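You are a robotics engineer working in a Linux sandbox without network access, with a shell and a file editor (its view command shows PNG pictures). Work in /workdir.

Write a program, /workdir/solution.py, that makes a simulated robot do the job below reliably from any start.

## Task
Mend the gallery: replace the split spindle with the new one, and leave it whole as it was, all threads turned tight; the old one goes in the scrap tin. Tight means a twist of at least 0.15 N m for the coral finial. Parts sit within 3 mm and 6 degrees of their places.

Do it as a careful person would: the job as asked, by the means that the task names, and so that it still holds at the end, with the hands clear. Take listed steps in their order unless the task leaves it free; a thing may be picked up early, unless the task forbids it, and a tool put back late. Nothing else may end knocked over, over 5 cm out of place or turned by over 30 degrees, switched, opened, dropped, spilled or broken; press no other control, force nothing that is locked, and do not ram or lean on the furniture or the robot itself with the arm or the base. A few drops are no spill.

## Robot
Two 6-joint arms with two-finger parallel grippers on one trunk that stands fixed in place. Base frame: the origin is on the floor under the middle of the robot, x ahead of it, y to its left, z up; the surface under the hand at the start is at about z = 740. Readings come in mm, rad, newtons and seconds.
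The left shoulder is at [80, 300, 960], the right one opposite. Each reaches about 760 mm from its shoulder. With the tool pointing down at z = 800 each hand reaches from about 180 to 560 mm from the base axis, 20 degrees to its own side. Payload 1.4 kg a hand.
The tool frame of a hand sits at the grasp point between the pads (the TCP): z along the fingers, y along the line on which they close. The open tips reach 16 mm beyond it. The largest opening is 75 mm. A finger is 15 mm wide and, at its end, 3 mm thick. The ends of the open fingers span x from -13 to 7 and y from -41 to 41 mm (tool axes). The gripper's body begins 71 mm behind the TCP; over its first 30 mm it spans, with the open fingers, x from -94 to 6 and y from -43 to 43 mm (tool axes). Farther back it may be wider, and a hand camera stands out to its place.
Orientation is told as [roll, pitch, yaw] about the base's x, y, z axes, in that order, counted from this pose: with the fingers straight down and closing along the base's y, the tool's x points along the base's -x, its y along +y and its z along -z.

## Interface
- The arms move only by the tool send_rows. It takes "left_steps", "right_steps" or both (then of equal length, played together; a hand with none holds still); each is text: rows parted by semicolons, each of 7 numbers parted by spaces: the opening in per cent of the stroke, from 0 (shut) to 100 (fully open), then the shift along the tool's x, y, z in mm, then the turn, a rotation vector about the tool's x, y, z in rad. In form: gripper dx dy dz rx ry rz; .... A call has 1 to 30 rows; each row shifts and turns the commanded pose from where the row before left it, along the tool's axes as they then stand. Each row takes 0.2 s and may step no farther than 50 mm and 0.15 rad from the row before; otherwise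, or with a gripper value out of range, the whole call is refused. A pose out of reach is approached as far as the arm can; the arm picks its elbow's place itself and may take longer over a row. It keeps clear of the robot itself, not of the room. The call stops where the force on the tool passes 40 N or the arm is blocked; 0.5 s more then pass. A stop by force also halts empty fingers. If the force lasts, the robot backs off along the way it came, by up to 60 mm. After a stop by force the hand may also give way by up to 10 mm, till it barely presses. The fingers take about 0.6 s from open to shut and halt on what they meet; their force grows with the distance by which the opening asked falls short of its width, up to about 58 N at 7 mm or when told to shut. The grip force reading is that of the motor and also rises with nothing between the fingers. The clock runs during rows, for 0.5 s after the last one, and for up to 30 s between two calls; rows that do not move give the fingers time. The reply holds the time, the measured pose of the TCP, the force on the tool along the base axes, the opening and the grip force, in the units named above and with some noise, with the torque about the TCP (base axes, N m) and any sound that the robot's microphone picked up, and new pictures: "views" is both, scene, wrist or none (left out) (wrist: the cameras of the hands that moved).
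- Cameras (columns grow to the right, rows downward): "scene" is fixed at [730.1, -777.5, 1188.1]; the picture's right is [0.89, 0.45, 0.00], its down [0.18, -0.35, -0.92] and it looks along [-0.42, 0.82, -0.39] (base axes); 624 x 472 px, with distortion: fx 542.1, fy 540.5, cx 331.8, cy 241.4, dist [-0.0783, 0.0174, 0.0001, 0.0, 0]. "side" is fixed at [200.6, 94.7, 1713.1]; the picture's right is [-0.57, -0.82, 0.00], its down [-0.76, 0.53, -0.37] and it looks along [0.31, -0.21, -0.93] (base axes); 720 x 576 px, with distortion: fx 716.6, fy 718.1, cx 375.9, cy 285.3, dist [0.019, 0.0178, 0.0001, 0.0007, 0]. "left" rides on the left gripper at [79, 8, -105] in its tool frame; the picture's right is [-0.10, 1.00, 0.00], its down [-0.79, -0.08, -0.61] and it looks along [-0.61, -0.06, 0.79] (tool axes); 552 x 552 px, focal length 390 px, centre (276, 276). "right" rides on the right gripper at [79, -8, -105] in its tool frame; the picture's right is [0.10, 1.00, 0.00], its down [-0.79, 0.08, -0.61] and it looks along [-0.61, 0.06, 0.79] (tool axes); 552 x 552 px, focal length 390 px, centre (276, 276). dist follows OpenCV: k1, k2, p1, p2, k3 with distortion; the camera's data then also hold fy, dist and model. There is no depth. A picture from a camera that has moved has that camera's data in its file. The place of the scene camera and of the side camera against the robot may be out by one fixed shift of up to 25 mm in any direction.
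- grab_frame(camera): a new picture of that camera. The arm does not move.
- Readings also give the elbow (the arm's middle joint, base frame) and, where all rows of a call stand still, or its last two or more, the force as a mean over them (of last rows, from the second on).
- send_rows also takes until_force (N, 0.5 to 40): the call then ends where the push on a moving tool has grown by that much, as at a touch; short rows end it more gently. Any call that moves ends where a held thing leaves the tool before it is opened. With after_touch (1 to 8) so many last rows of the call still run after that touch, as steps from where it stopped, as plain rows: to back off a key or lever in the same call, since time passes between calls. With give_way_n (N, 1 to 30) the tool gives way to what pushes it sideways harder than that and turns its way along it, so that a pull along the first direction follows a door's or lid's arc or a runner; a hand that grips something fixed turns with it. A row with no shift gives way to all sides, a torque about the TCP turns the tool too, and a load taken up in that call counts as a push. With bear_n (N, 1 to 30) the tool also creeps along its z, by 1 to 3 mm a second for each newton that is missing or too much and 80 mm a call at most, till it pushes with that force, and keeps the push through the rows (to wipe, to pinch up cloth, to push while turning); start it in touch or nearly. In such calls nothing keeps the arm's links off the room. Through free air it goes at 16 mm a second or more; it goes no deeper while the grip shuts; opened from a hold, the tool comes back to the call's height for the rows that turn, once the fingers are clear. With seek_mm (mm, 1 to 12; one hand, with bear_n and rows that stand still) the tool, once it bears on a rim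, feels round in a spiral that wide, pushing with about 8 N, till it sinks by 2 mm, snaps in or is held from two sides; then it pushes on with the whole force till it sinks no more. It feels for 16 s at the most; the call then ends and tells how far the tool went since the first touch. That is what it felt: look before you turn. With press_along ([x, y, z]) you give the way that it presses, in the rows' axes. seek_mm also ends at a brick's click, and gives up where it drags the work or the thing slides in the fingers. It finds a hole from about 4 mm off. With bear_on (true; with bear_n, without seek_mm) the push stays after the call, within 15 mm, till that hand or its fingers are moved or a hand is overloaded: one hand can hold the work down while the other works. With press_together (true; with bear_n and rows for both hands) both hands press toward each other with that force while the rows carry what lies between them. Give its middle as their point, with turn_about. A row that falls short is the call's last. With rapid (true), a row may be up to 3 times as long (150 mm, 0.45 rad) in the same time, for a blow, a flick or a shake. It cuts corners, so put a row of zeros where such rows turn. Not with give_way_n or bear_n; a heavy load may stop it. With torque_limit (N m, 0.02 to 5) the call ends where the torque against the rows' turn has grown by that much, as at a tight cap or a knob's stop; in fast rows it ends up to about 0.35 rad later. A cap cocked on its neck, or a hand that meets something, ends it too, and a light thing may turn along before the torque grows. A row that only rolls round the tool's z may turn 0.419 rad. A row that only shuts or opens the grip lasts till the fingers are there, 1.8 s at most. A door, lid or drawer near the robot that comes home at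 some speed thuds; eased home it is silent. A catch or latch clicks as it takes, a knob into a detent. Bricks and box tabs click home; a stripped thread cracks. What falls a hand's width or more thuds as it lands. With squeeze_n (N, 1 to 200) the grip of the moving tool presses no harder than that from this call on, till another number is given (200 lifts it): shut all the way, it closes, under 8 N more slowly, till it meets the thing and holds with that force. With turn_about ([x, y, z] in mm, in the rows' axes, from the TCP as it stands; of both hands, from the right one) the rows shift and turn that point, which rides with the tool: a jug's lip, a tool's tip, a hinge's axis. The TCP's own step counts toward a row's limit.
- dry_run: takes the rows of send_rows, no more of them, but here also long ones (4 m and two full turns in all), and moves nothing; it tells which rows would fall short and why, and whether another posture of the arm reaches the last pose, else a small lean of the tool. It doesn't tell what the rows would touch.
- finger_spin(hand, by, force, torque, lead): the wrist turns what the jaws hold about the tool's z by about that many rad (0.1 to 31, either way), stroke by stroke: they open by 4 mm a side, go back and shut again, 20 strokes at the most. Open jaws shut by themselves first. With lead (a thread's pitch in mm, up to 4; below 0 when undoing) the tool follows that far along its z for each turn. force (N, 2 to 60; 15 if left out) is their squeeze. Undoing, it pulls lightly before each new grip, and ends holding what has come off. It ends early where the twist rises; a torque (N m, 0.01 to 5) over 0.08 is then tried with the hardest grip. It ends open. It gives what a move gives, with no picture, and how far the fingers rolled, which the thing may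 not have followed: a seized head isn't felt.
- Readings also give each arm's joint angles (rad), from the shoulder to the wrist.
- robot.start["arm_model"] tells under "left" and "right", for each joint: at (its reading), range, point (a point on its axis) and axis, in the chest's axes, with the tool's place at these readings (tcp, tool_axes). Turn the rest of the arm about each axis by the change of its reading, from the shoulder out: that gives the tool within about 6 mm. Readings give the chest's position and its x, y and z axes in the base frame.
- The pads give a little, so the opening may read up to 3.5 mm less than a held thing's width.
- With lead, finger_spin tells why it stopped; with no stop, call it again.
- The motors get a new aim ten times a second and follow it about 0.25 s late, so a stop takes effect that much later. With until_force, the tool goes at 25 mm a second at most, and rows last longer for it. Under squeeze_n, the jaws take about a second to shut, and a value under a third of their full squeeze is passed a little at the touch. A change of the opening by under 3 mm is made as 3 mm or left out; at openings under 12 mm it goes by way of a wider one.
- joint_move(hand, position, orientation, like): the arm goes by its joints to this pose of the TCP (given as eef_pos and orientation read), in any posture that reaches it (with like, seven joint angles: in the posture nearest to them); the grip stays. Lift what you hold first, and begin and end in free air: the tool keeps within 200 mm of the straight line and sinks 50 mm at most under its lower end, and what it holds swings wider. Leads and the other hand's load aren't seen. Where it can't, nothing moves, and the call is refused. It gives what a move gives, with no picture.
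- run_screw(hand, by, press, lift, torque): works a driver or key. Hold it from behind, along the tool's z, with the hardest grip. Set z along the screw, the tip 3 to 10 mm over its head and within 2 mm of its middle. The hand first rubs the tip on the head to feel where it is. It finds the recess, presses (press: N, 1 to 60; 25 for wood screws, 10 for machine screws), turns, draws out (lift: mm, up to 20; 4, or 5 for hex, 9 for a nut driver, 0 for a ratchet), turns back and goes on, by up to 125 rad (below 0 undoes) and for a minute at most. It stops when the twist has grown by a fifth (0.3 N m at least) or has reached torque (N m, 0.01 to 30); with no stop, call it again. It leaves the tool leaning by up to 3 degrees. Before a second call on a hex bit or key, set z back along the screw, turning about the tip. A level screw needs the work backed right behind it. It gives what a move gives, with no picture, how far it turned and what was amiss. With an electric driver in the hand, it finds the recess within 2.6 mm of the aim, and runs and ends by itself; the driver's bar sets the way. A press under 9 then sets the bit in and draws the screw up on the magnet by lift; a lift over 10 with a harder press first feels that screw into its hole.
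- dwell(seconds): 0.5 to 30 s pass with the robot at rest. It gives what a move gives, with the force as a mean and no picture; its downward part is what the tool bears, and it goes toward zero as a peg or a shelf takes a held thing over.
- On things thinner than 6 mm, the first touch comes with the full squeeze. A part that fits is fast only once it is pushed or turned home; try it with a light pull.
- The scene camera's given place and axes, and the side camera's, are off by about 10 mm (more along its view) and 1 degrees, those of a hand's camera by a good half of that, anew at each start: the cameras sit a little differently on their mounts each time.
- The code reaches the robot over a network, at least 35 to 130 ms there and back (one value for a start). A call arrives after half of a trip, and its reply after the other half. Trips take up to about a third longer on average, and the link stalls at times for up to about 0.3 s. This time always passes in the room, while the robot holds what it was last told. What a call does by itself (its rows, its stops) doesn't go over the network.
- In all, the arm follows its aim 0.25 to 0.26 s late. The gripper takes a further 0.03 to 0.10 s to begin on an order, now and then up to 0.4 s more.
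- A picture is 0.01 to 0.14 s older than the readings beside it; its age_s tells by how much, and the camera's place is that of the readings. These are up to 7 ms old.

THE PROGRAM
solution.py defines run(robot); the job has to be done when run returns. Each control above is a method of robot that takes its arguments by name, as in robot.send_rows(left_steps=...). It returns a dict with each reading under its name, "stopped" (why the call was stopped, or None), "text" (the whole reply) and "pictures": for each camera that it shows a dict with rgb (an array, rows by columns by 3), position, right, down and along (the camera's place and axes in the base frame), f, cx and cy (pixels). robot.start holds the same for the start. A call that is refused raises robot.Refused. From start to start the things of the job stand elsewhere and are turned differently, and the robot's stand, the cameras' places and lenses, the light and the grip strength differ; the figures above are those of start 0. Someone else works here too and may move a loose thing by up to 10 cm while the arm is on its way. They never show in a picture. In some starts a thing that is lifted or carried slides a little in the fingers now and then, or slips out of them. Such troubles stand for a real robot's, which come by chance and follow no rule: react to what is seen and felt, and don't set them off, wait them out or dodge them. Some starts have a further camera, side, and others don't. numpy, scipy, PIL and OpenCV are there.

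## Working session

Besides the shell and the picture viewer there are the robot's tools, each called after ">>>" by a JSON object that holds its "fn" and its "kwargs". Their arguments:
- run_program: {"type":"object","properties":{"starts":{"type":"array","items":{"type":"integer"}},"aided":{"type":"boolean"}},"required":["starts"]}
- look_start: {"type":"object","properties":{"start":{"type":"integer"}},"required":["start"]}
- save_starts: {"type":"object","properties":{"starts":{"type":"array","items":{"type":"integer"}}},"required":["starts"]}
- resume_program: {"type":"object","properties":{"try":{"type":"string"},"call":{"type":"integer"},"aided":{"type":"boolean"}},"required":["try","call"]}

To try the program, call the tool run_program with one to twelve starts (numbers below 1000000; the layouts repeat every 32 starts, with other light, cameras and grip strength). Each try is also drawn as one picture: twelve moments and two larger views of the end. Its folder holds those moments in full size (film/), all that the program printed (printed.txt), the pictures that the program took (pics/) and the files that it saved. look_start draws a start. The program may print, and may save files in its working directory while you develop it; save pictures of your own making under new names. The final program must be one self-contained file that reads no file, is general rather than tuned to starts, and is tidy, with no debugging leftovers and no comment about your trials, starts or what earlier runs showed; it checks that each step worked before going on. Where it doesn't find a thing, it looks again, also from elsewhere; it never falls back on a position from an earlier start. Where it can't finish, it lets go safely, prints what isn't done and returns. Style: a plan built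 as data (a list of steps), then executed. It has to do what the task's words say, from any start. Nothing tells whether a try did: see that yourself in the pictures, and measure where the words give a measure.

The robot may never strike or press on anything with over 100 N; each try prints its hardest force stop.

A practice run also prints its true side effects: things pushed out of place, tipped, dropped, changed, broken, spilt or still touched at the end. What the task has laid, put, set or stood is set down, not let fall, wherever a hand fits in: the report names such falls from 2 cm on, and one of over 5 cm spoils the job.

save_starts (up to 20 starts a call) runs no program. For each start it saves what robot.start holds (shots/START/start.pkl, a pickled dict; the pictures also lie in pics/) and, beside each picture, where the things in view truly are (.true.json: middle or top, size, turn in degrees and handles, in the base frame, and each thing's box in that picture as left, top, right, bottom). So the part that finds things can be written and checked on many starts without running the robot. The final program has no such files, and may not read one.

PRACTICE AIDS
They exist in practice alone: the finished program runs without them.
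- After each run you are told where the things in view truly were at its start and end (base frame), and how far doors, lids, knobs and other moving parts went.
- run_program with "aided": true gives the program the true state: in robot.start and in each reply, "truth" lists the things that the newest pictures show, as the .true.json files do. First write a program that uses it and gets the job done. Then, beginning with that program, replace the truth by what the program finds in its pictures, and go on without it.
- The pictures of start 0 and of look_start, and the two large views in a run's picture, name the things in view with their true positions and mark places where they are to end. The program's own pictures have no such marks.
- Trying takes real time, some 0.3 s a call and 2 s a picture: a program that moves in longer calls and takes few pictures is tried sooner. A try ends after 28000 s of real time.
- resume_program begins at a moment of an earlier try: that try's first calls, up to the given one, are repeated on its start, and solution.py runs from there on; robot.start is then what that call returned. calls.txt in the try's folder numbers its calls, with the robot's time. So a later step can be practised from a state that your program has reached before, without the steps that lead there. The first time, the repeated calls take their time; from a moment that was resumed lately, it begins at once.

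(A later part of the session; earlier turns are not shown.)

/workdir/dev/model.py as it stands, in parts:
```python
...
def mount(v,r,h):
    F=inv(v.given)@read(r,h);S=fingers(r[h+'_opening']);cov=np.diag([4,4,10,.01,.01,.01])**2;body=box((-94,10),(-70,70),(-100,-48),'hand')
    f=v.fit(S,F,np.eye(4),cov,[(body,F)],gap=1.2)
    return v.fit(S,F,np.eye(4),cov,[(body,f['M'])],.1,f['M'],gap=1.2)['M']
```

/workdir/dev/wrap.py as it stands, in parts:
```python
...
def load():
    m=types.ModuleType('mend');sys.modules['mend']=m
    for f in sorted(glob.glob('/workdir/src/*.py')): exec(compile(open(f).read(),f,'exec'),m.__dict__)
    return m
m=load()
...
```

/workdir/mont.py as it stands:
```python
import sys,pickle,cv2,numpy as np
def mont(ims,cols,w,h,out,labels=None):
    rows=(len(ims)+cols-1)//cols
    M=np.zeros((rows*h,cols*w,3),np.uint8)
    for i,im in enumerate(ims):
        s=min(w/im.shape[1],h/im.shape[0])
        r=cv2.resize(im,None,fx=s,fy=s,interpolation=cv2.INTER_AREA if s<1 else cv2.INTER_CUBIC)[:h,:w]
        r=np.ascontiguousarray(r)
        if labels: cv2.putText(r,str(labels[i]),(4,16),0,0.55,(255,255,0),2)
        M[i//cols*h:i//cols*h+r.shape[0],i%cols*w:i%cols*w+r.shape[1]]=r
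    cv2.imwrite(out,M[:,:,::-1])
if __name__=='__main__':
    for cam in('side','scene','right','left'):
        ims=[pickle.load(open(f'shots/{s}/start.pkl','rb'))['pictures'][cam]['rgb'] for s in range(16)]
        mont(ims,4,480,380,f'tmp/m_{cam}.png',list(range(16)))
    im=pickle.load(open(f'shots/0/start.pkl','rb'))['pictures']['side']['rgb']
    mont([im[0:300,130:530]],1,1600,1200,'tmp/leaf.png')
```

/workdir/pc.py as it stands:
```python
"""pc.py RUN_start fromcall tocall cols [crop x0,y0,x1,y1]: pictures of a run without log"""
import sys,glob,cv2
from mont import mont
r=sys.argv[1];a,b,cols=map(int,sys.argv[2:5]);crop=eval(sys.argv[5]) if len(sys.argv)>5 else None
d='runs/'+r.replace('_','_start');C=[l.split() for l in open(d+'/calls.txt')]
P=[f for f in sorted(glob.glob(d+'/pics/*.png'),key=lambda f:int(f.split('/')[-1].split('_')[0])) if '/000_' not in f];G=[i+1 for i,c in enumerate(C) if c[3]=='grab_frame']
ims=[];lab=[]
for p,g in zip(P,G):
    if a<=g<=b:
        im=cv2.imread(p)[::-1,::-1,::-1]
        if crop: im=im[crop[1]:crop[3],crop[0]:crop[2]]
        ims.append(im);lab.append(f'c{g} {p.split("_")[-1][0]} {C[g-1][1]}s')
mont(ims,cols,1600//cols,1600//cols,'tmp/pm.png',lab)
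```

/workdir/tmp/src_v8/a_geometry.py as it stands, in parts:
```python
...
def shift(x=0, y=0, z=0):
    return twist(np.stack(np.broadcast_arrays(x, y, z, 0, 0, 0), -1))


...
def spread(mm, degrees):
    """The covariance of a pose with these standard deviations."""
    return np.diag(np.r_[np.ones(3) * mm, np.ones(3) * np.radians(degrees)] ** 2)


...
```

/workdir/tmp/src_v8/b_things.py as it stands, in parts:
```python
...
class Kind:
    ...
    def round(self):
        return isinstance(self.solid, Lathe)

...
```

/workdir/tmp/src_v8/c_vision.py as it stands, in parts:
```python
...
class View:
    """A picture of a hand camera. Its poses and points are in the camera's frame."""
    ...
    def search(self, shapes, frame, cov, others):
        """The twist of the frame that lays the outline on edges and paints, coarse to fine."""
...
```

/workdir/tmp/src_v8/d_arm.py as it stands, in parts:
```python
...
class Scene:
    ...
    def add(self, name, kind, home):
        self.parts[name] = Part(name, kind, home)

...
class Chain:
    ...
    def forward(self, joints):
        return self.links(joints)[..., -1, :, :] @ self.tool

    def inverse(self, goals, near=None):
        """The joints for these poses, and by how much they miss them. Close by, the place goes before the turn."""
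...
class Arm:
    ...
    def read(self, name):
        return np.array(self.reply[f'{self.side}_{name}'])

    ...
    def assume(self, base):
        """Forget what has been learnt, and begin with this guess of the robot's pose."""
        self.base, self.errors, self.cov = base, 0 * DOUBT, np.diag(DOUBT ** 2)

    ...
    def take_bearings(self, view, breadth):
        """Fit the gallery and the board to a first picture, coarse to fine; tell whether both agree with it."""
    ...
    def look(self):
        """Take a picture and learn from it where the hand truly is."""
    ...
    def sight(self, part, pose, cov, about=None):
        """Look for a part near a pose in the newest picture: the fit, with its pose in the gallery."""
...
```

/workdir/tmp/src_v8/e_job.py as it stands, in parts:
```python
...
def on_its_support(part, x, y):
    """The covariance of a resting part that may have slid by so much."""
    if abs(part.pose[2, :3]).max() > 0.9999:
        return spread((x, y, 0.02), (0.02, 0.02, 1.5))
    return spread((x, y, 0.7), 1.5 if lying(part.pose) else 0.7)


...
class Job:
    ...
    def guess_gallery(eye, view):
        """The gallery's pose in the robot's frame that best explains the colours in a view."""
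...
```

```bash
cd /workdir; for f in runs/02[1-9]_*/log.txt; do awk -v f=$f '/=====/{c=($0~/put_on.*collar/); if(c) s=NR} c&&/ press 7/{print f, s, NR}' $f; done | tee /tmp/l.txt; head -2 /tmp/l.txt | while read f a b; do echo == $f; sed -n "${a},${b}p" $f | grep -v "fit v[0-9]* \(teal\|wood\)" | tail -42 | cut -c1-190; done
```

```text
runs/021_start256/log.txt 1057 1129
runs/021_start258/log.txt 945 1019
runs/021_start262/log.txt 899 975
runs/021_start263/log.txt 927 997
== runs/021_start256/log.txt
[420 918s 2181r]   TRUE brass collar [ 265. -136.   26.] tilt 1 yaw -30.0
[420 918s 2181r]   fit v170 brass 1 share 0.86 n 119 off [ 0.34  0.02  1.8  -0.13 -0.69  0.16]
[420 918s 2181r]   load right collar [ 264.82 -139.78   22.46    0.85    0.32  -29.81] lean 0.9
[421 923s 2189r] r travel<bring 20 pad [139.85   0.12 164.69] err [-0.17 -0.4  -2.04] F [-0.5  0.5  0. ] [ 0.   -0.06  0.  ] op 22.1 44.9 
[422 923s 2191r]   TRUE brass collar [141.   3. 155.] tilt 0 yaw -15.0
[422 923s 2191r]   fit v171 brass 1 share 0.80 n 113 off [ 0.06 -0.02  2.33 -0.1   0.5   0.11]
[422 923s 2191r]   load right collar [141.1   -0.13 152.1   -0.01  -0.2  -14.79] lean 0.2
[423 926s 2199r] r enter<put_on 13 pad [139.66   1.4  153.08] err [-0.31  0.79  7.28] F [0.5 0.7 5.6] [-0.06  0.02  0.01] op 21.8 45.2 
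[423 926s 2199r]   dab [0 0] 2.5 [139.61   1.   140.31] 140.30751342324032
[424 928s 2203r] r enter<put_on 6 pad [140.22   0.96 159.08] err [ 0.26  0.39 -1.7 ] F [-2.9  0.3 -1. ] [-0.02 -0.06  0.01] op 21.8 45.9 
[425 928s 2205r]   TRUE brass collar [138.   3. 149.] tilt 0 yaw -15.0
[425 928s 2205r]   fit v172 brass 1 share 0.81 n 119 off [ 0.04 -0.06  2.49 -0.11  0.18  0.14]
[425 928s 2205r]   load right collar [138.67   0.52 145.95   0.1    0.51 -14.63] lean 0.5
[426 932s 2211r] r enter<put_on 13 pad [140.39  -0.04 143.85] err [ 0.35 -0.33 -1.96] F [0.6 0.3 0.1] [-0.06  0.    0.01] op 21.8 45.1 
[426 932s 2211r]   dab [0 0] 2.5 [140.43  -0.55 131.04] 131.04482026750009
[427 932s 2212r]   TRUE brass collar [140.   2. 134.] tilt 0 yaw -15.0
[427 932s 2213r]   fit v173 brass 1 share 0.82 n 117 off [ 0.04  0.02  1.48 -0.01 -0.9   0.01]
[427 932s 2213r]   load right collar [140.7   -0.32 131.08   0.55   0.1  -14.75] lean 0.6
[428 933s 2216r] r enter<put_on 3 pad [140.06   0.32 138.32] err [ 0.01  0.02 -3.01] F [-0.5  0.2  0.1] [-0.01  0.02  0.  ] op 21.8 44.5 
[428 933s 2216r]   dab [0 0] 7 [140.05  -0.27 125.49] 125.49210322732972
[429 933s 2217r]   TRUE brass collar [140.   2. 128.] tilt 0 yaw -15.0
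[429 933s 2218r]   fit v174 brass 1 share 0.83 n 105 off [-0.26 -0.01  1.7   0.04  0.88 -0.04]
[429 933s 2218r]   load right collar [140.03  -0.3  125.74  -0.29   0.21 -14.76] lean 0.4
[430 935s 2225r] r press_home<put_on 5 pad [140.13   0.73 136.17] err [0.22 0.28 4.53] F [-0.2 -0.1  5.2] [-0.05  0.06 -0.02] op 21.8 44.9 
[431 935s 2227r]   fit v175 brass 1 share 0.79 n 95 off [-2.68  0.15  6.25 -0.   15.28 -0.03]
[431 935s 2227r]   load right collar [139.96   0.95 125.94  -4.31  -0.35 -14.71] lean 4.3
[431 935s 2227r]   press 0 lack 2.9437956988820986
[433 944s 2257r] r press_home<put_on 32 pad [139.61  -0.05 137.11] err [-0.47  0.93  7.64] F [-2.7  0.2  3.9] [-0.03  0.04  0.06] op 21.8 44.8 
[434 944s 2258r]   TRUE brass collar [140.   3. 128.] tilt 6 yaw -15.0
[434 944s 2259r]   fit v176 brass 1 share 0.78 n 100 off [-0.07  0.21  5.17 -0.03 13.    0.02]
[434 944s 2259r]   load right collar [139.7    0.46 126.93  -2.82  -0.29 -15.01] lean 2.8
[434 944s 2259r]   press 3 lack 3.93133383852512
[436 951s 2288r] r press_home<put_on 31 pad [139.73  -0.48 137.65] err [-0.58  0.57  8.26] F [-2.7 -0.4  2.8] [-0.02  0.05 -0.02] op 21.8 45.2 
[437 951s 2290r]   TRUE brass collar [140.   3. 128.] tilt 9 yaw -15.0
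[437 951s 2290r]   fit v177 brass 1 share 0.76 n 100 off [-0.07  0.19  4.22  0.01  9.6  -0.06]
[437 951s 2290r]   load right collar [139.34  -0.11 127.49  -2.23  -0.34 -14.92] lean 2.3
[437 951s 2290r]   press 5 lack 4.487907449347077
[438 958s 2314r] r press_home<put_on 30 pad [140.1   -1.33 138.05] err [-0.38 -0.25  8.7 ] F [-4.5  0.1  3.4] [ 0.    0.05 -0.01] op 21.8 44.9 
[439 958s 2315r]   TRUE brass collar [140.   3. 129.] tilt 12 yaw -15.0
[439 958s 2316r]   fit v178 brass 1 share 0.71 n 100 off [-0.08  0.11  3.62  0.03  7.58 -0.1 ]
[439 958s 2316r]   load right collar [139.29  -0.67 127.96  -1.5   -0.07 -14.78] lean 1.5
[439 958s 2316r]   press 7 lack 4.964598088455077
== runs/021_start258/log.txt
[373 775s 1740r]   confirm right collar [-198.78 -140.07    0.     -0.      0.     59.69]
[374 778s 1743r] r take<fetch 10 pad [-200.61 -138.42   12.17] err [-1.3   0.89  2.09] F [-0.7  0.   3.4] [0.02 0.05 0.03] op 38.3 0.1 
[375 778s 1745r]   fit v155 brass 1 share 0.86 n 152 off [ 0.1  -0.14 -0.   -0.    0.   -0.  ]
[375 778s 1745r]   confirm right collar [-198.68 -140.2    -0.     -0.      0.     59.69]
[376 779s 1747r] r take<fetch 1 pad [-201.32 -139.28   12.08] err [-1.93  0.17  1.98] F [-0.1  0.9  1.8] [-0.02 -0.02 -0.01] op 22.9 36.3 {'squeeze_n': 200}
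[377 781s 1751r] r lift<take 9 pad [-202.22 -138.39   37.46] err [-1.09  0.42  0.36] F [-1.1  0.2 -0.5] [ 0.01 -0.02  0.  ] op 22.9 36.4 
[378 781s 1752r]   TRUE brass collar [-200. -141.   29.] tilt 1 yaw 61.0
[378 781s 1752r]   fit v156 brass 1 share 0.89 n 143 off [-0.41  0.13 -0.14 -0.01 -0.24  0.02]
[378 781s 1752r]   load right collar [-200.99 -140.06   25.14    0.68    0.43   59.89] lean 0.8
[379 788s 1760r] r travel<bring 26 pad [142.57   3.69 167.05] err [2.48 1.1  1.23] F [ 0.3 -0.2 -0.1] [0.03 0.01 0.  ] op 22.9 36.8 
[380 788s 1761r]   TRUE brass collar [142.   3. 160.] tilt 1 yaw 0.0
[380 788s 1761r]   fit v157 brass 1 share 0.80 n 141 off [-0.11 -0.1  -0.45 -0.04  1.79  0.03]
[380 788s 1761r]   load right collar [142.2    1.67 156.3    0.73   0.53  -0.21] lean 0.9
[381 791s 1765r] r enter<put_on 13 pad [139.93   1.88 140.23] err [-0.02 -0.54 -4.47] F [ 0.3  0.5 -0.4] [ 0.03  0.04 -0.02] op 22.9 37.1 
[381 791s 1765r]   dab [0 0] 2.5 [139.76  -0.48 128.53] 128.52829789495644
[382 791s 1766r]   TRUE brass collar [140.   1. 132.] tilt 1 yaw 1.0
[382 791s 1767r]   fit v158 brass 1 share 0.79 n 138 off [ 0.13  0.06 -0.37 -0.02 -0.15  0.02]
[382 791s 1767r]   load right collar [140.13  -0.65 128.15   0.21   0.72   0.1 ] lean 0.8
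[383 793s 1769r] r enter<put_on 3 pad [139.69   2.73 135.91] err [-0.33  0.19 -4.4 ] F [0.1 0.  0.4] [-0.01 -0.01  0.  ] op 22.9 36.6 
[383 793s 1769r]   dab [0 0] 7 [139.46   0.34 124.1 ] 124.09578227392083
[384 793s 1770r]   TRUE brass collar [140.   2. 128.] tilt 1 yaw 1.0
[384 793s 1770r]   fit v159 brass 1 share 0.74 n 131 off [-0.22 -0.05 -0.95 -0.01  1.63  0.01]
[384 793s 1770r]   load right collar [140.07   0.71 124.62   0.07   0.66   0.07] lean 0.7
[385 794s 1775r] r press_home<put_on 5 pad [139.47   3.4  134.87] err [-0.5   1.    4.21] F [ 0.  -0.7  7.8] [-0.11  0.08 -0.01] op 22.9 36.7 
[386 794s 1776r]   fit v160 brass 1 share 0.76 n 114 off [-2.15  0.48  4.57  0.06 15.01 -0.15]
[386 794s 1776r]   load right collar [139.59   1.39 125.19  -3.95   0.55   0.11] lean 4.0
[386 794s 1776r]   press 0 lack 2.1897846724948806
[388 802s 1796r] r press_home<put_on 32 pad [141.41   2.25 135.7 ] err [0.92 1.1  6.72] F [-1.8 -0.2  4. ] [-0.03  0.08 -0.01] op 22.9 36.6 
[389 802s 1797r]   TRUE brass collar [140.   2. 128.] tilt 7 yaw 1.0
[389 802s 1797r]   fit v161 brass 1 share 0.74 n 113 off [-0.07  0.01  4.68  0.12 11.32 -0.25]
[389 802s 1797r]   load right collar [139.72   0.86 126.16  -2.07   0.33   0.23] lean 2.1
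[389 802s 1797r]   press 3 lack 3.1620588960236375
[390 810s 1814r] r press_home<put_on 30 pad [140.73   1.72 136.6 ] err [0.27 0.6  7.66] F [-2.   0.1  4.1] [-0.04  0.05 -0.01] op 22.9 37.2 
[391 810s 1815r]   TRUE brass collar [140.   2. 128.] tilt 10 yaw 1.0
[391 810s 1815r]   fit v162 brass 1 share 0.85 n 111 off [-0.01  0.07  4.22  0.05  9.7  -0.11]
[391 810s 1815r]   load right collar [139.65   0.33 126.78  -1.53   0.59   0.2 ] lean 1.6
[391 810s 1815r]   press 5 lack 3.78181286324849
[392 816s 1833r] r press_home<put_on 30 pad [139.93   1.25 136.84] err [-0.59  0.15  7.91] F [-3.5  0.   5.2] [-0.01  0.09 -0.01] op 22.9 36.7 
[393 816s 1834r]   TRUE brass collar [140.   2. 129.] tilt 12 yaw 1.0
[393 816s 1835r]   fit v163 brass 1 share 0.73 n 126 off [-0.07  0.02  4.06  0.1   7.36 -0.22]
[393 816s 1835r]   load right collar [139.43  -0.05 127.19  -0.88   0.61   0.33] lean 1.1
[393 816s 1835r]   press 7 lack 4.190481484995587
```

```bash
cd /workdir; python3 - <<'E'
import glob,re,numpy as np
hand=[];air=[];on=[]
for f in glob.glob('runs/02[1-9]_*/log.txt'):
    c=False;first=False;off=None
    for l in open(f):
        if '=====' in l: c='put_on' in l and 'collar' in l;first=True
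        if not c: continue
        if 'press_home<put_on' in l and first:
            first=False;hand.append(float(re.search(r'err \[([^\]]*)\]',l).group(1).split()[2])-4)
        if 'fit v' in l and 'brass' in l and 'off [' in l: off=[float(x) for x in re.search(r'off \[([^\]]*)\]',l).group(1).split()]+[float(re.search(r'share (\S+)',l).group(1))]
        if '  load ' in l and first:
            z=float(re.search(r'collar \[([^\]]*)\]',l).group(1).split()[2]);(on if 120<z<139 else air).append(off)
np.set_printoptions(precision=1,suppress=True,linewidth=200)
print('hand-only lack',np.sort(hand))
for n,a in(('air',air),('on stud',on)):
    a=np.array(a);print(n,len(a),'pitch',np.percentile(a[:,4],[0,5,25,50,75,95,100]),'x',np.percentile(a[:,0],[0,5,50,95,100]),'share*100',np.percentile(a[:,6]*100,[0,5,50]))
E
grep dwell runs/032_start401/calls.txt | cut -d' ' -f1 | tr '\n' ' '
```

```text
hand-only lack [-1.5 -1.4 -0.9 -0.9 -0.8 -0.7 -0.5 -0.5 -0.3 -0.3 -0.2 -0.1 -0.1 -0.   0.   0.   0.   0.2  0.2  0.3  0.5  0.5  0.5  0.5  0.6  0.7  1.1]
air 129 pitch [-3.5 -1.3  0.   0.4  1.1  2.3  3.6] x [-1.8 -0.7 -0.   0.2  0.8] share*100 [71. 78. 89.]
on stud 102 pitch [-2.6 -1.7 -0.5 -0.1  0.6  2.4 15.5] x [-2.8 -0.3  0.   0.2  0.3] share*100 [64. 71. 85.]
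215 218 228 231 343 345 358 360 
```

```bash
cd /workdir; python3 pc.py 032_401 200 246 6
```

```text
(no output)
```

View /workdir/tmp/pm.png

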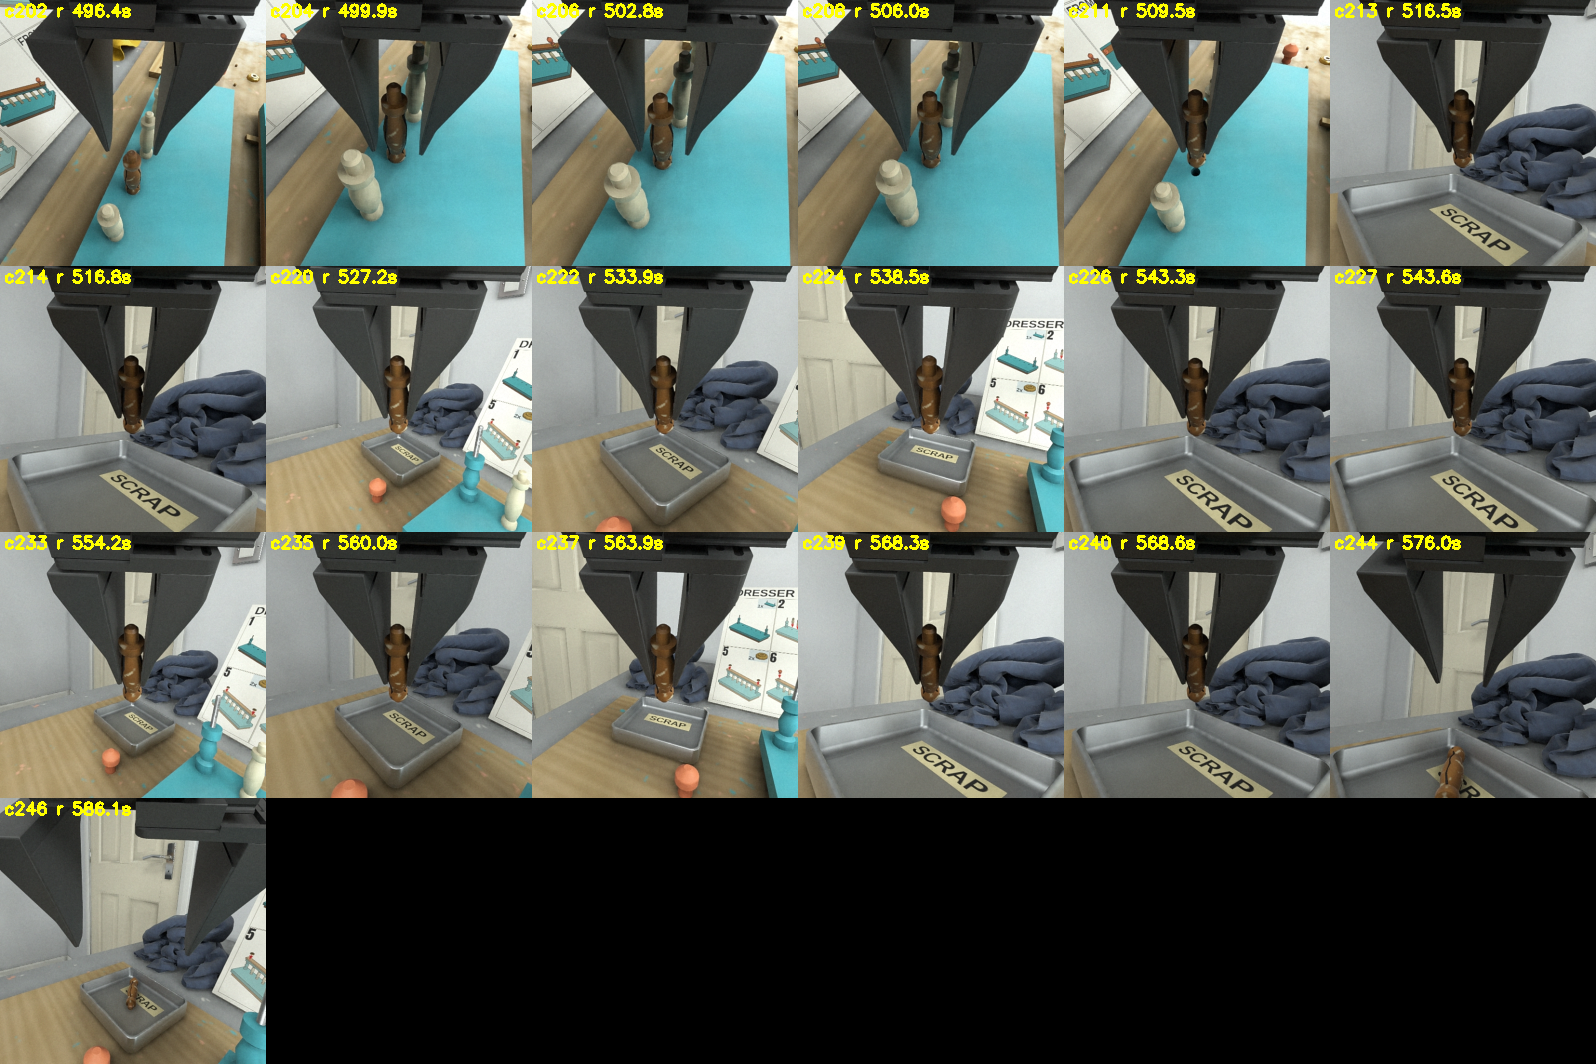

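```bash
cd /workdir; for f in runs/0[23]*_*/log.txt; do grep -B1 "confirm tin" $f | grep -o "share [0-9.]* n [0-9]*" | awk '{printf "%s/%s ", $2,$4}'; done; echo; echo spot; for f in runs/0[23]*_*/log.txt; do grep "spot tin" $f | awk '{printf "%.2f ", $NF}'; done; echo; for f in runs/02[57]_*/log.txt; do echo -n "$f "; awk '/=====/{s=$5} /TRUE dresser/{gsub(/[\[\]]/," ");printf "%s:(%s %s y%s) ", s,$7,$8,$NF}' $f; echo; done
```

```text
0.89/321 0.77/349 0.80/382 0.54/557 0.72/550 0.77/369 0.84/366 0.74/339 0.83/375 0.87/392 0.76/496 0.83/137 0.60/780 0.66/572 0.73/261 0.83/645 0.54/588 0.70/514 0.78/534 0.86/583 0.75/245 0.55/547 0.79/315 0.79/355 0.83/320 0.66/576 0.74/312 0.85/515 0.78/312 0.80/210 0.84/301 0.67/514 0.78/305 0.79/345 0.76/322 0.91/208 0.90/317 0.73/574 0.89/321 0.77/207 0.82/318 0.66/536 0.89/245 0.81/199 0.59/529 
spot
0.61 0.50 0.50 0.46 0.46 0.48 0.52 0.46 0.49 0.49 0.48 0.69 0.66 0.72 0.76 0.62 0.75 0.66 0.69 0.78 0.72 0.70 0.72 0.75 0.69 0.68 0.62 0.62 0.76 0.76 0.81 0.84 0.70 0.86 0.74 0.76 0.75 0.77 0.83 0.77 0.76 0.76 0.82 0.74 0.75 0.78 0.79 0.73 0.71 0.76 0.77 0.70 0.76 0.75 0.77 0.81 0.82 0.85 0.71 0.76 0.84 0.85 0.73 0.76 0.79 0.80 0.81 0.71 0.82 0.72 0.74 0.73 0.72 0.85 0.84 0.79 0.76 0.81 0.80 0.75 0.76 0.85 0.79 0.81 0.79 0.81 0.79 0.72 0.83 0.89 0.79 0.80 0.74 
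runs/025_start325/log.txt 
runs/025_start329/log.txt 16:(-0. -34. y0.0) 
runs/025_start331/log.txt 8:(3. -32. y-1.0) 
runs/025_start332/log.txt 
runs/025_start334/log.txt 
runs/025_start335/log.txt 6:(-0. -33. y0.0) 
runs/025_start336/log.txt 
runs/025_start337/log.txt 
runs/025_start338/log.txt 
runs/025_start340/log.txt 
runs/025_start347/log.txt 
runs/025_start351/log.txt 17:(-0. -33. y0.0) 
runs/027_start356/log.txt 
runs/027_start374/log.txt 4:(0. -33. y1.0) 6:(-2. -34. y1.0) 
runs/027_start377/log.txt 
runs/027_start378/log.txt 15:(0. -33. y0.0) 
runs/027_start380/log.txt 
```

```bash
cd /workdir/dev; cat > t28.py <<'E'
"""tin close-up check, offline, from a log-less or logged run"""
from wrap import *
import json,re
def pics(d):
    C=[l.split() for l in open(d+'/calls.txt')]
    P=[f for f in sorted(glob.glob(d+'/pics/*.png'),key=lambda f:int(f.split('/')[-1].split('_')[0])) if '/000_' not in f]
    return list(zip([i+1 for i,c in enumerate(C) if c[3]=='grab_frame'],P))
def show(arm,f,op):
    p=json.load(open(f[:-4]+'.json'));p['rgb']=cv2.imread(f)[:,:,::-1];v=m.View(p)
    arm.joints=arm.chain.inverse(v.place@arm.read_mount)[0];arm.reply=dict(arm.reply);arm.reply[arm.side+'_opening']=op
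    arm.picture=lambda:v;return v
if __name__=='__main__':
    r=types.SimpleNamespace(start=pickle.load(open('/workdir/shots/401/start.pkl','rb')));job=m.Job(r);arm=job.arms[0]
    P=[(c,f) for c,f in pics('/workdir/runs/032_start401') if 'right' in f]
    v=show(arm,P[0][1],75);arm.assume(m.inv(job.guess_gallery(arm.mount@m.inv(arm.chain.forward(arm.joints)),v)));print(arm.take_bearings(v,.4),arm.take_bearings(show(arm,P[1][1],75),1.5))
    job.scene.add('tin',m.TIN,m.shift(-300,20));tin=job.parts['tin']
    for c,f in P[2:]:
        if c>30:
            for n in list(job.parts):
                if re.search('finial|collar',n) or c>150 and re.search('cap|rail|-45',n): job.parts.pop(n)
        if c>241: break
        if 30<c<150 and c%3: continue
        show(arm,f,40 if c<210 else 15);arm.look()
        if c in(214,220,222,227,240):
            print(c,[round(arm.sight(tin,tin.pose,cov).share,2) for cov in(m.on_its_support(tin,1,4),m.spread((4,4,2),1),m.spread(4,1.5))],
              'moved',np.round([arm.sight(tin,m.shift(x,y)@tin.pose,m.spread(4,1.5)).share for k in(20,35,60) for x,y in((k,0),(-k,0),(0,k),(0,-k))],2))
E
OMP_NUM_THREADS=1 python3 t28.py
```

```text
True True
214 [np.float64(0.64), np.float64(0.72), np.float64(0.71)] moved [0.75 0.59 0.64 0.74 0.67 0.44 0.52 0.74 0.52 0.38 0.55 0.6 ]
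220 [np.float64(0.69), np.float64(0.77), np.float64(0.78)] moved [0.76 0.83 0.81 0.63 0.41 0.46 0.49 0.5  0.42 0.35 0.49 0.42]
222 [np.float64(0.63), np.float64(0.76), np.float64(0.77)] moved [0.49 0.71 0.62 0.8  0.46 0.54 0.52 0.58 0.38 0.28 0.46 0.31]
227 [np.float64(0.71), np.float64(0.89), np.float64(0.73)] moved [0.89 0.45 0.71 0.83 0.73 0.68 0.45 0.8  0.49 0.39 0.42 0.67]
240 [np.float64(0.75), np.float64(0.79), np.float64(0.79)] moved [0.86 0.64 0.71 0.9  0.67 0.44 0.56 0.76 0.51 0.39 0.42 0.67]
```

```bash
cd /workdir/dev; sed -i 's/m.shift(x,y)@tin.pose,m.spread(4,1.5))/m.shift(x,y)@tin.pose,m.on_its_support(tin,1,4))/; s/for x,y in((k,0),(-k,0),(0,k),(0,-k))/for x,y in((k,0),(-k,0),(0,k),(0,-k),(.7*k,.7*k),(.7*k,-.7*k))/' t28.py; OMP_NUM_THREADS=1 python3 t28.py; grep -h "spot tin" ../runs/0[23][57890]_*/log.txt | cut -d']' -f2- | tail -40
```

```text
True True
214 [np.float64(0.64), np.float64(0.72), np.float64(0.71)] moved [0.24 0.26 0.54 0.75 0.28 0.18 0.59 0.35 0.41 0.74 0.25 0.31 0.31 0.12 0.45 0.59 0.35 0.78]
220 [np.float64(0.69), np.float64(0.77), np.float64(0.78)] moved [0.32 0.48 0.44 0.45 0.26 0.38 0.34 0.27 0.4  0.47 0.31 0.28 0.28 0.26 0.36 0.38 0.2  0.15]
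222 [np.float64(0.63), np.float64(0.76), np.float64(0.77)] moved [0.25 0.53 0.56 0.49 0.25 0.42 0.37 0.22 0.42 0.4  0.25 0.32 0.27 0.2  0.33 0.28 0.09 0.14]
227 [np.float64(0.71), np.float64(0.89), np.float64(0.73)] moved [0.33 0.25 0.59 0.82 0.35 0.34 0.64 0.2  0.44 0.82 0.47 0.87 0.33 0.31 0.39 0.67 0.2  0.58]
240 [np.float64(0.75), np.float64(0.79), np.float64(0.79)] moved [0.37 0.32 0.55 0.8  0.29 0.36 0.66 0.24 0.43 0.75 0.34 0.32 0.27 0.19 0.37 0.67 0.25 0.78]
   spot tin [-300.   20.   12.] 0.0 [-299.4    21.17    0.     -0.01    0.     -0.12] 0.7524590163934426
   spot tin [-300.   20.   12.] 0.0 [-299.92   19.75    0.01   -0.      0.     -0.15] 0.7718940936863544
   spot tin [-297.67   22.08   11.8 ] 0.0 [-297.77   22.13   -1.82    0.23    0.45    0.36] 0.8118081180811808
   spot tin [-297.67   20.66   11.8 ] 0.0 [-297.77   20.71   -1.79    0.25    0.44    0.55] 0.8233082706766918
   spot tin [-296.84   22.95   11.8 ] 1.2074182697257333e-06 [-296.9    23.     -2.2     0.23    0.29    0.11] 0.8486140724946695
   spot tin [-300.   20.   12.] 0.0 [-299.14   21.26   -0.21   -0.     -0.01    0.03] 0.7113594040968343
   spot tin [-300.   20.   12.] 0.0 [-301.01   19.13   -0.     -0.      0.     -0.3 ] 0.7625
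   spot tin [-300.   20.   12.] 0.0 [-298.17   20.06   -1.4     0.31    0.37    0.46] 0.8397212543554007
   spot tin [-300.   20.   12.] 0.0 [-300.87   19.03   -1.88   -2.4     0.81    0.34] 0.8513119533527697
   spot tin [-300.   20.   12.] 0.0 [-301.54   18.74    0.01    0.     -0.01    0.61] 0.726984126984127
   spot tin [-298.11   23.8    11.8 ] 8.537736462515939e-07 [-298.16   23.74   -1.95   -0.28    0.27    0.33] 0.7614035087719299
   spot tin [-296.11   24.52   11.8 ] 0.0 [-296.11   24.52   -0.19    0.      0.     -0.95] 0.7867924528301887
   spot tin [-300.   20.   12.] 0.0 [-298.1    21.72   -1.51    0.14    0.42    0.3 ] 0.7971781305114638
   spot tin [-297.12   22.25   11.8 ] 1.4787793334710982e-06 [-297.2    22.28   -1.45    0.13    0.42    0.18] 0.8105263157894737
   spot tin [-300.   20.   12.] 0.0 [-300.24   20.71    0.01   -0.      0.     -0.15] 0.709349593495935
   spot tin [-297.74   18.66   11.8 ] 1.4787793334710982e-06 [-297.82   18.7    -1.85    0.18    0.38    0.67] 0.8205574912891986
   spot tin [-300.   20.   12.] 0.0 [-300.26   20.54    0.01   -0.01    0.     -0.04] 0.7204968944099379
   spot tin [-300.02   16.73   11.8 ] 1.4787793334710982e-06 [-300.02   16.73    0.01   -0.01    0.01    0.3 ] 0.7403189066059226
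   spot tin [-300.   20.   12.] 0.0 [-299.98   20.77    0.01   -0.      0.     -0.01] 0.7255985267034991
   spot tin [-300.43   17.9    11.8 ] 0.0 [-300.43   17.9    -0.01   -0.     -0.      0.11] 0.7215447154471545
   spot tin [-300.95   21.05   11.8 ] 0.0 [-301.22   20.17   -2.33   -4.19    1.29    0.72] 0.8526011560693642
   spot tin [-301.39   20.46    8.63] 2.224064877415121 [-301.71   20.12   -3.37   -1.63    1.49    0.33] 0.8439306358381503
   spot tin [-297.93   21.45   11.8 ] 8.537736462515939e-07 [-297.96   21.29   -1.96   -0.72    0.18    0.06] 0.7911877394636015
   spot tin [-300.   20.   12.] 0.0 [-298.74   21.65   -0.2    -0.      0.     -0.13] 0.7576853526220615
   spot tin [-297.71   23.3    11.8 ] 0.0 [-297.75   23.27   -2.02   -0.17    0.19    0.13] 0.806282722513089
   spot tin [-300.   20.   12.] 0.0 [-300.72   20.41   -0.2    -0.02    0.      0.11] 0.7987679671457906
   spot tin [-300.   20.   12.] 0.0 [-299.9    20.83   -0.     -0.      0.      0.02] 0.7467889908256881
   spot tin [-300.1    17.66   11.8 ] 0.0 [-300.1    17.66   -0.     -0.      0.      0.14] 0.7584830339321357
   spot tin [-300.84   19.82   11.8 ] 0.0 [-301.05   19.32   -2.36   -2.38    1.04    0.35] 0.8542274052478134
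   spot tin [-300.   20.   12.] 0.0 [-301.87   19.35   -0.19    0.     -0.01    0.29] 0.7882736156351792
   spot tin [-297.77   21.95   11.8 ] 0.0 [-297.8    21.83   -2.23   -0.55    0.12    0.  ] 0.8132635253054101
   spot tin [-300.   20.   12.] 0.0 [-298.87   21.63   -0.2     0.      0.     -0.16] 0.7927272727272727
   spot tin [-297.89   21.82   11.8 ] 1.9090959104164224e-06 [-297.97   21.87   -1.55    0.26    0.35    0.26] 0.8108581436077058
   spot tin [-300.   20.   12.] 0.0 [-299.27   21.81   -0.21    0.     -0.     -0.12] 0.7898686679174484
   spot tin [-300.   20.   12.] 0.0 [-300.16   20.09    0.     -0.     -0.      0.19] 0.7150684931506849
   spot tin [-300.   20.   12.] 0.0 [-300.86   19.75   -1.86   -2.08    0.06   -0.08] 0.8317307692307693
   spot tin [-300.   20.   12.] 0.0 [-301.21   19.91   -1.84   -4.39    1.45    0.67] 0.8930635838150289
   spot tin [-302.42   19.07   11.8 ] 0.0 [-302.42   19.07    0.01    0.     -0.      0.27] 0.7936507936507936
   spot tin [-297.84   23.42   11.8 ] 0.0 [-297.87   23.38   -2.08   -0.19    0.16    0.12] 0.8045375218150087
   spot tin [-300.   20.   12.] 0.0 [-299.47   20.44   -0.21   -0.01   -0.01   -0.06] 0.7421875
```

```bash
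cd /workdir/dev; python3 - <<'E'
t=open('t28.py').read();i=t.index("        if c in(214")
t=t[:i]+'''        if c in(214,227,240):
            def T(x,y):
                p=m.shift(x,y)@tin.pose;f=arm.sight(tin,p,m.spread((6,6,1),1));return '%.2f/%.0f'%(f.share,m.norm((f.pose-p)[:2,3]))
            for k in(4,20,35,60,90): print(c,k,*[T(k*np.cos(a),k*np.sin(a)) for a in np.arange(8)*np.pi/4])
'''
open('t28.py','w').write(t)
E
OMP_NUM_THREADS=1 python3 t28.py
```

```text
True True
214 4 0.63/9 0.69/6 0.71/3 0.73/3 0.76/6 0.63/9 0.64/10 0.64/11
214 20 0.74/15 0.64/17 0.63/8 0.74/17 0.71/20 0.75/25 0.53/22 0.55/18
214 35 0.67/8 0.49/27 0.65/24 0.56/21 0.49/21 0.65/20 0.73/6 0.78/13
214 60 0.39/16 0.36/7 0.52/12 0.35/4 0.38/12 0.49/27 0.60/4 0.79/11
214 90 0.27/9 0.36/18 0.41/14 0.32/13 0.25/8 0.09/16 0.34/24 0.65/16
227 4 0.82/7 0.79/7 0.81/1 0.79/5 0.73/7 0.62/9 0.86/9 0.80/9
227 20 0.87/18 0.79/18 0.77/14 0.67/9 0.74/20 0.93/22 0.83/4 0.89/16
227 35 0.67/6 0.70/23 0.67/25 0.79/28 0.62/26 0.78/19 0.81/10 0.83/23
227 60 0.46/19 0.41/22 0.43/11 0.29/10 0.50/12 0.18/1 0.67/2 0.73/15
227 90 0.31/9 0.30/16 0.39/1 0.34/2 0.20/6 0.21/1 0.80/13 0.45/22
240 4 0.79/9 0.79/5 0.78/2 0.76/2 0.77/5 0.79/10 0.72/11 0.70/8
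240 20 0.86/17 0.86/16 0.77/17 0.76/19 0.72/21 0.77/23 0.62/23 0.71/16
240 35 0.67/7 0.59/19 0.60/25 0.62/23 0.44/7 0.80/23 0.77/4 0.84/12
240 60 0.40/18 0.40/5 0.33/17 0.35/1 0.44/17 0.34/1 0.68/4 0.82/10
240 90 0.28/7 0.37/15 0.45/11 0.30/12 0.25/7 0.07/20 0.41/23 0.52/19
```

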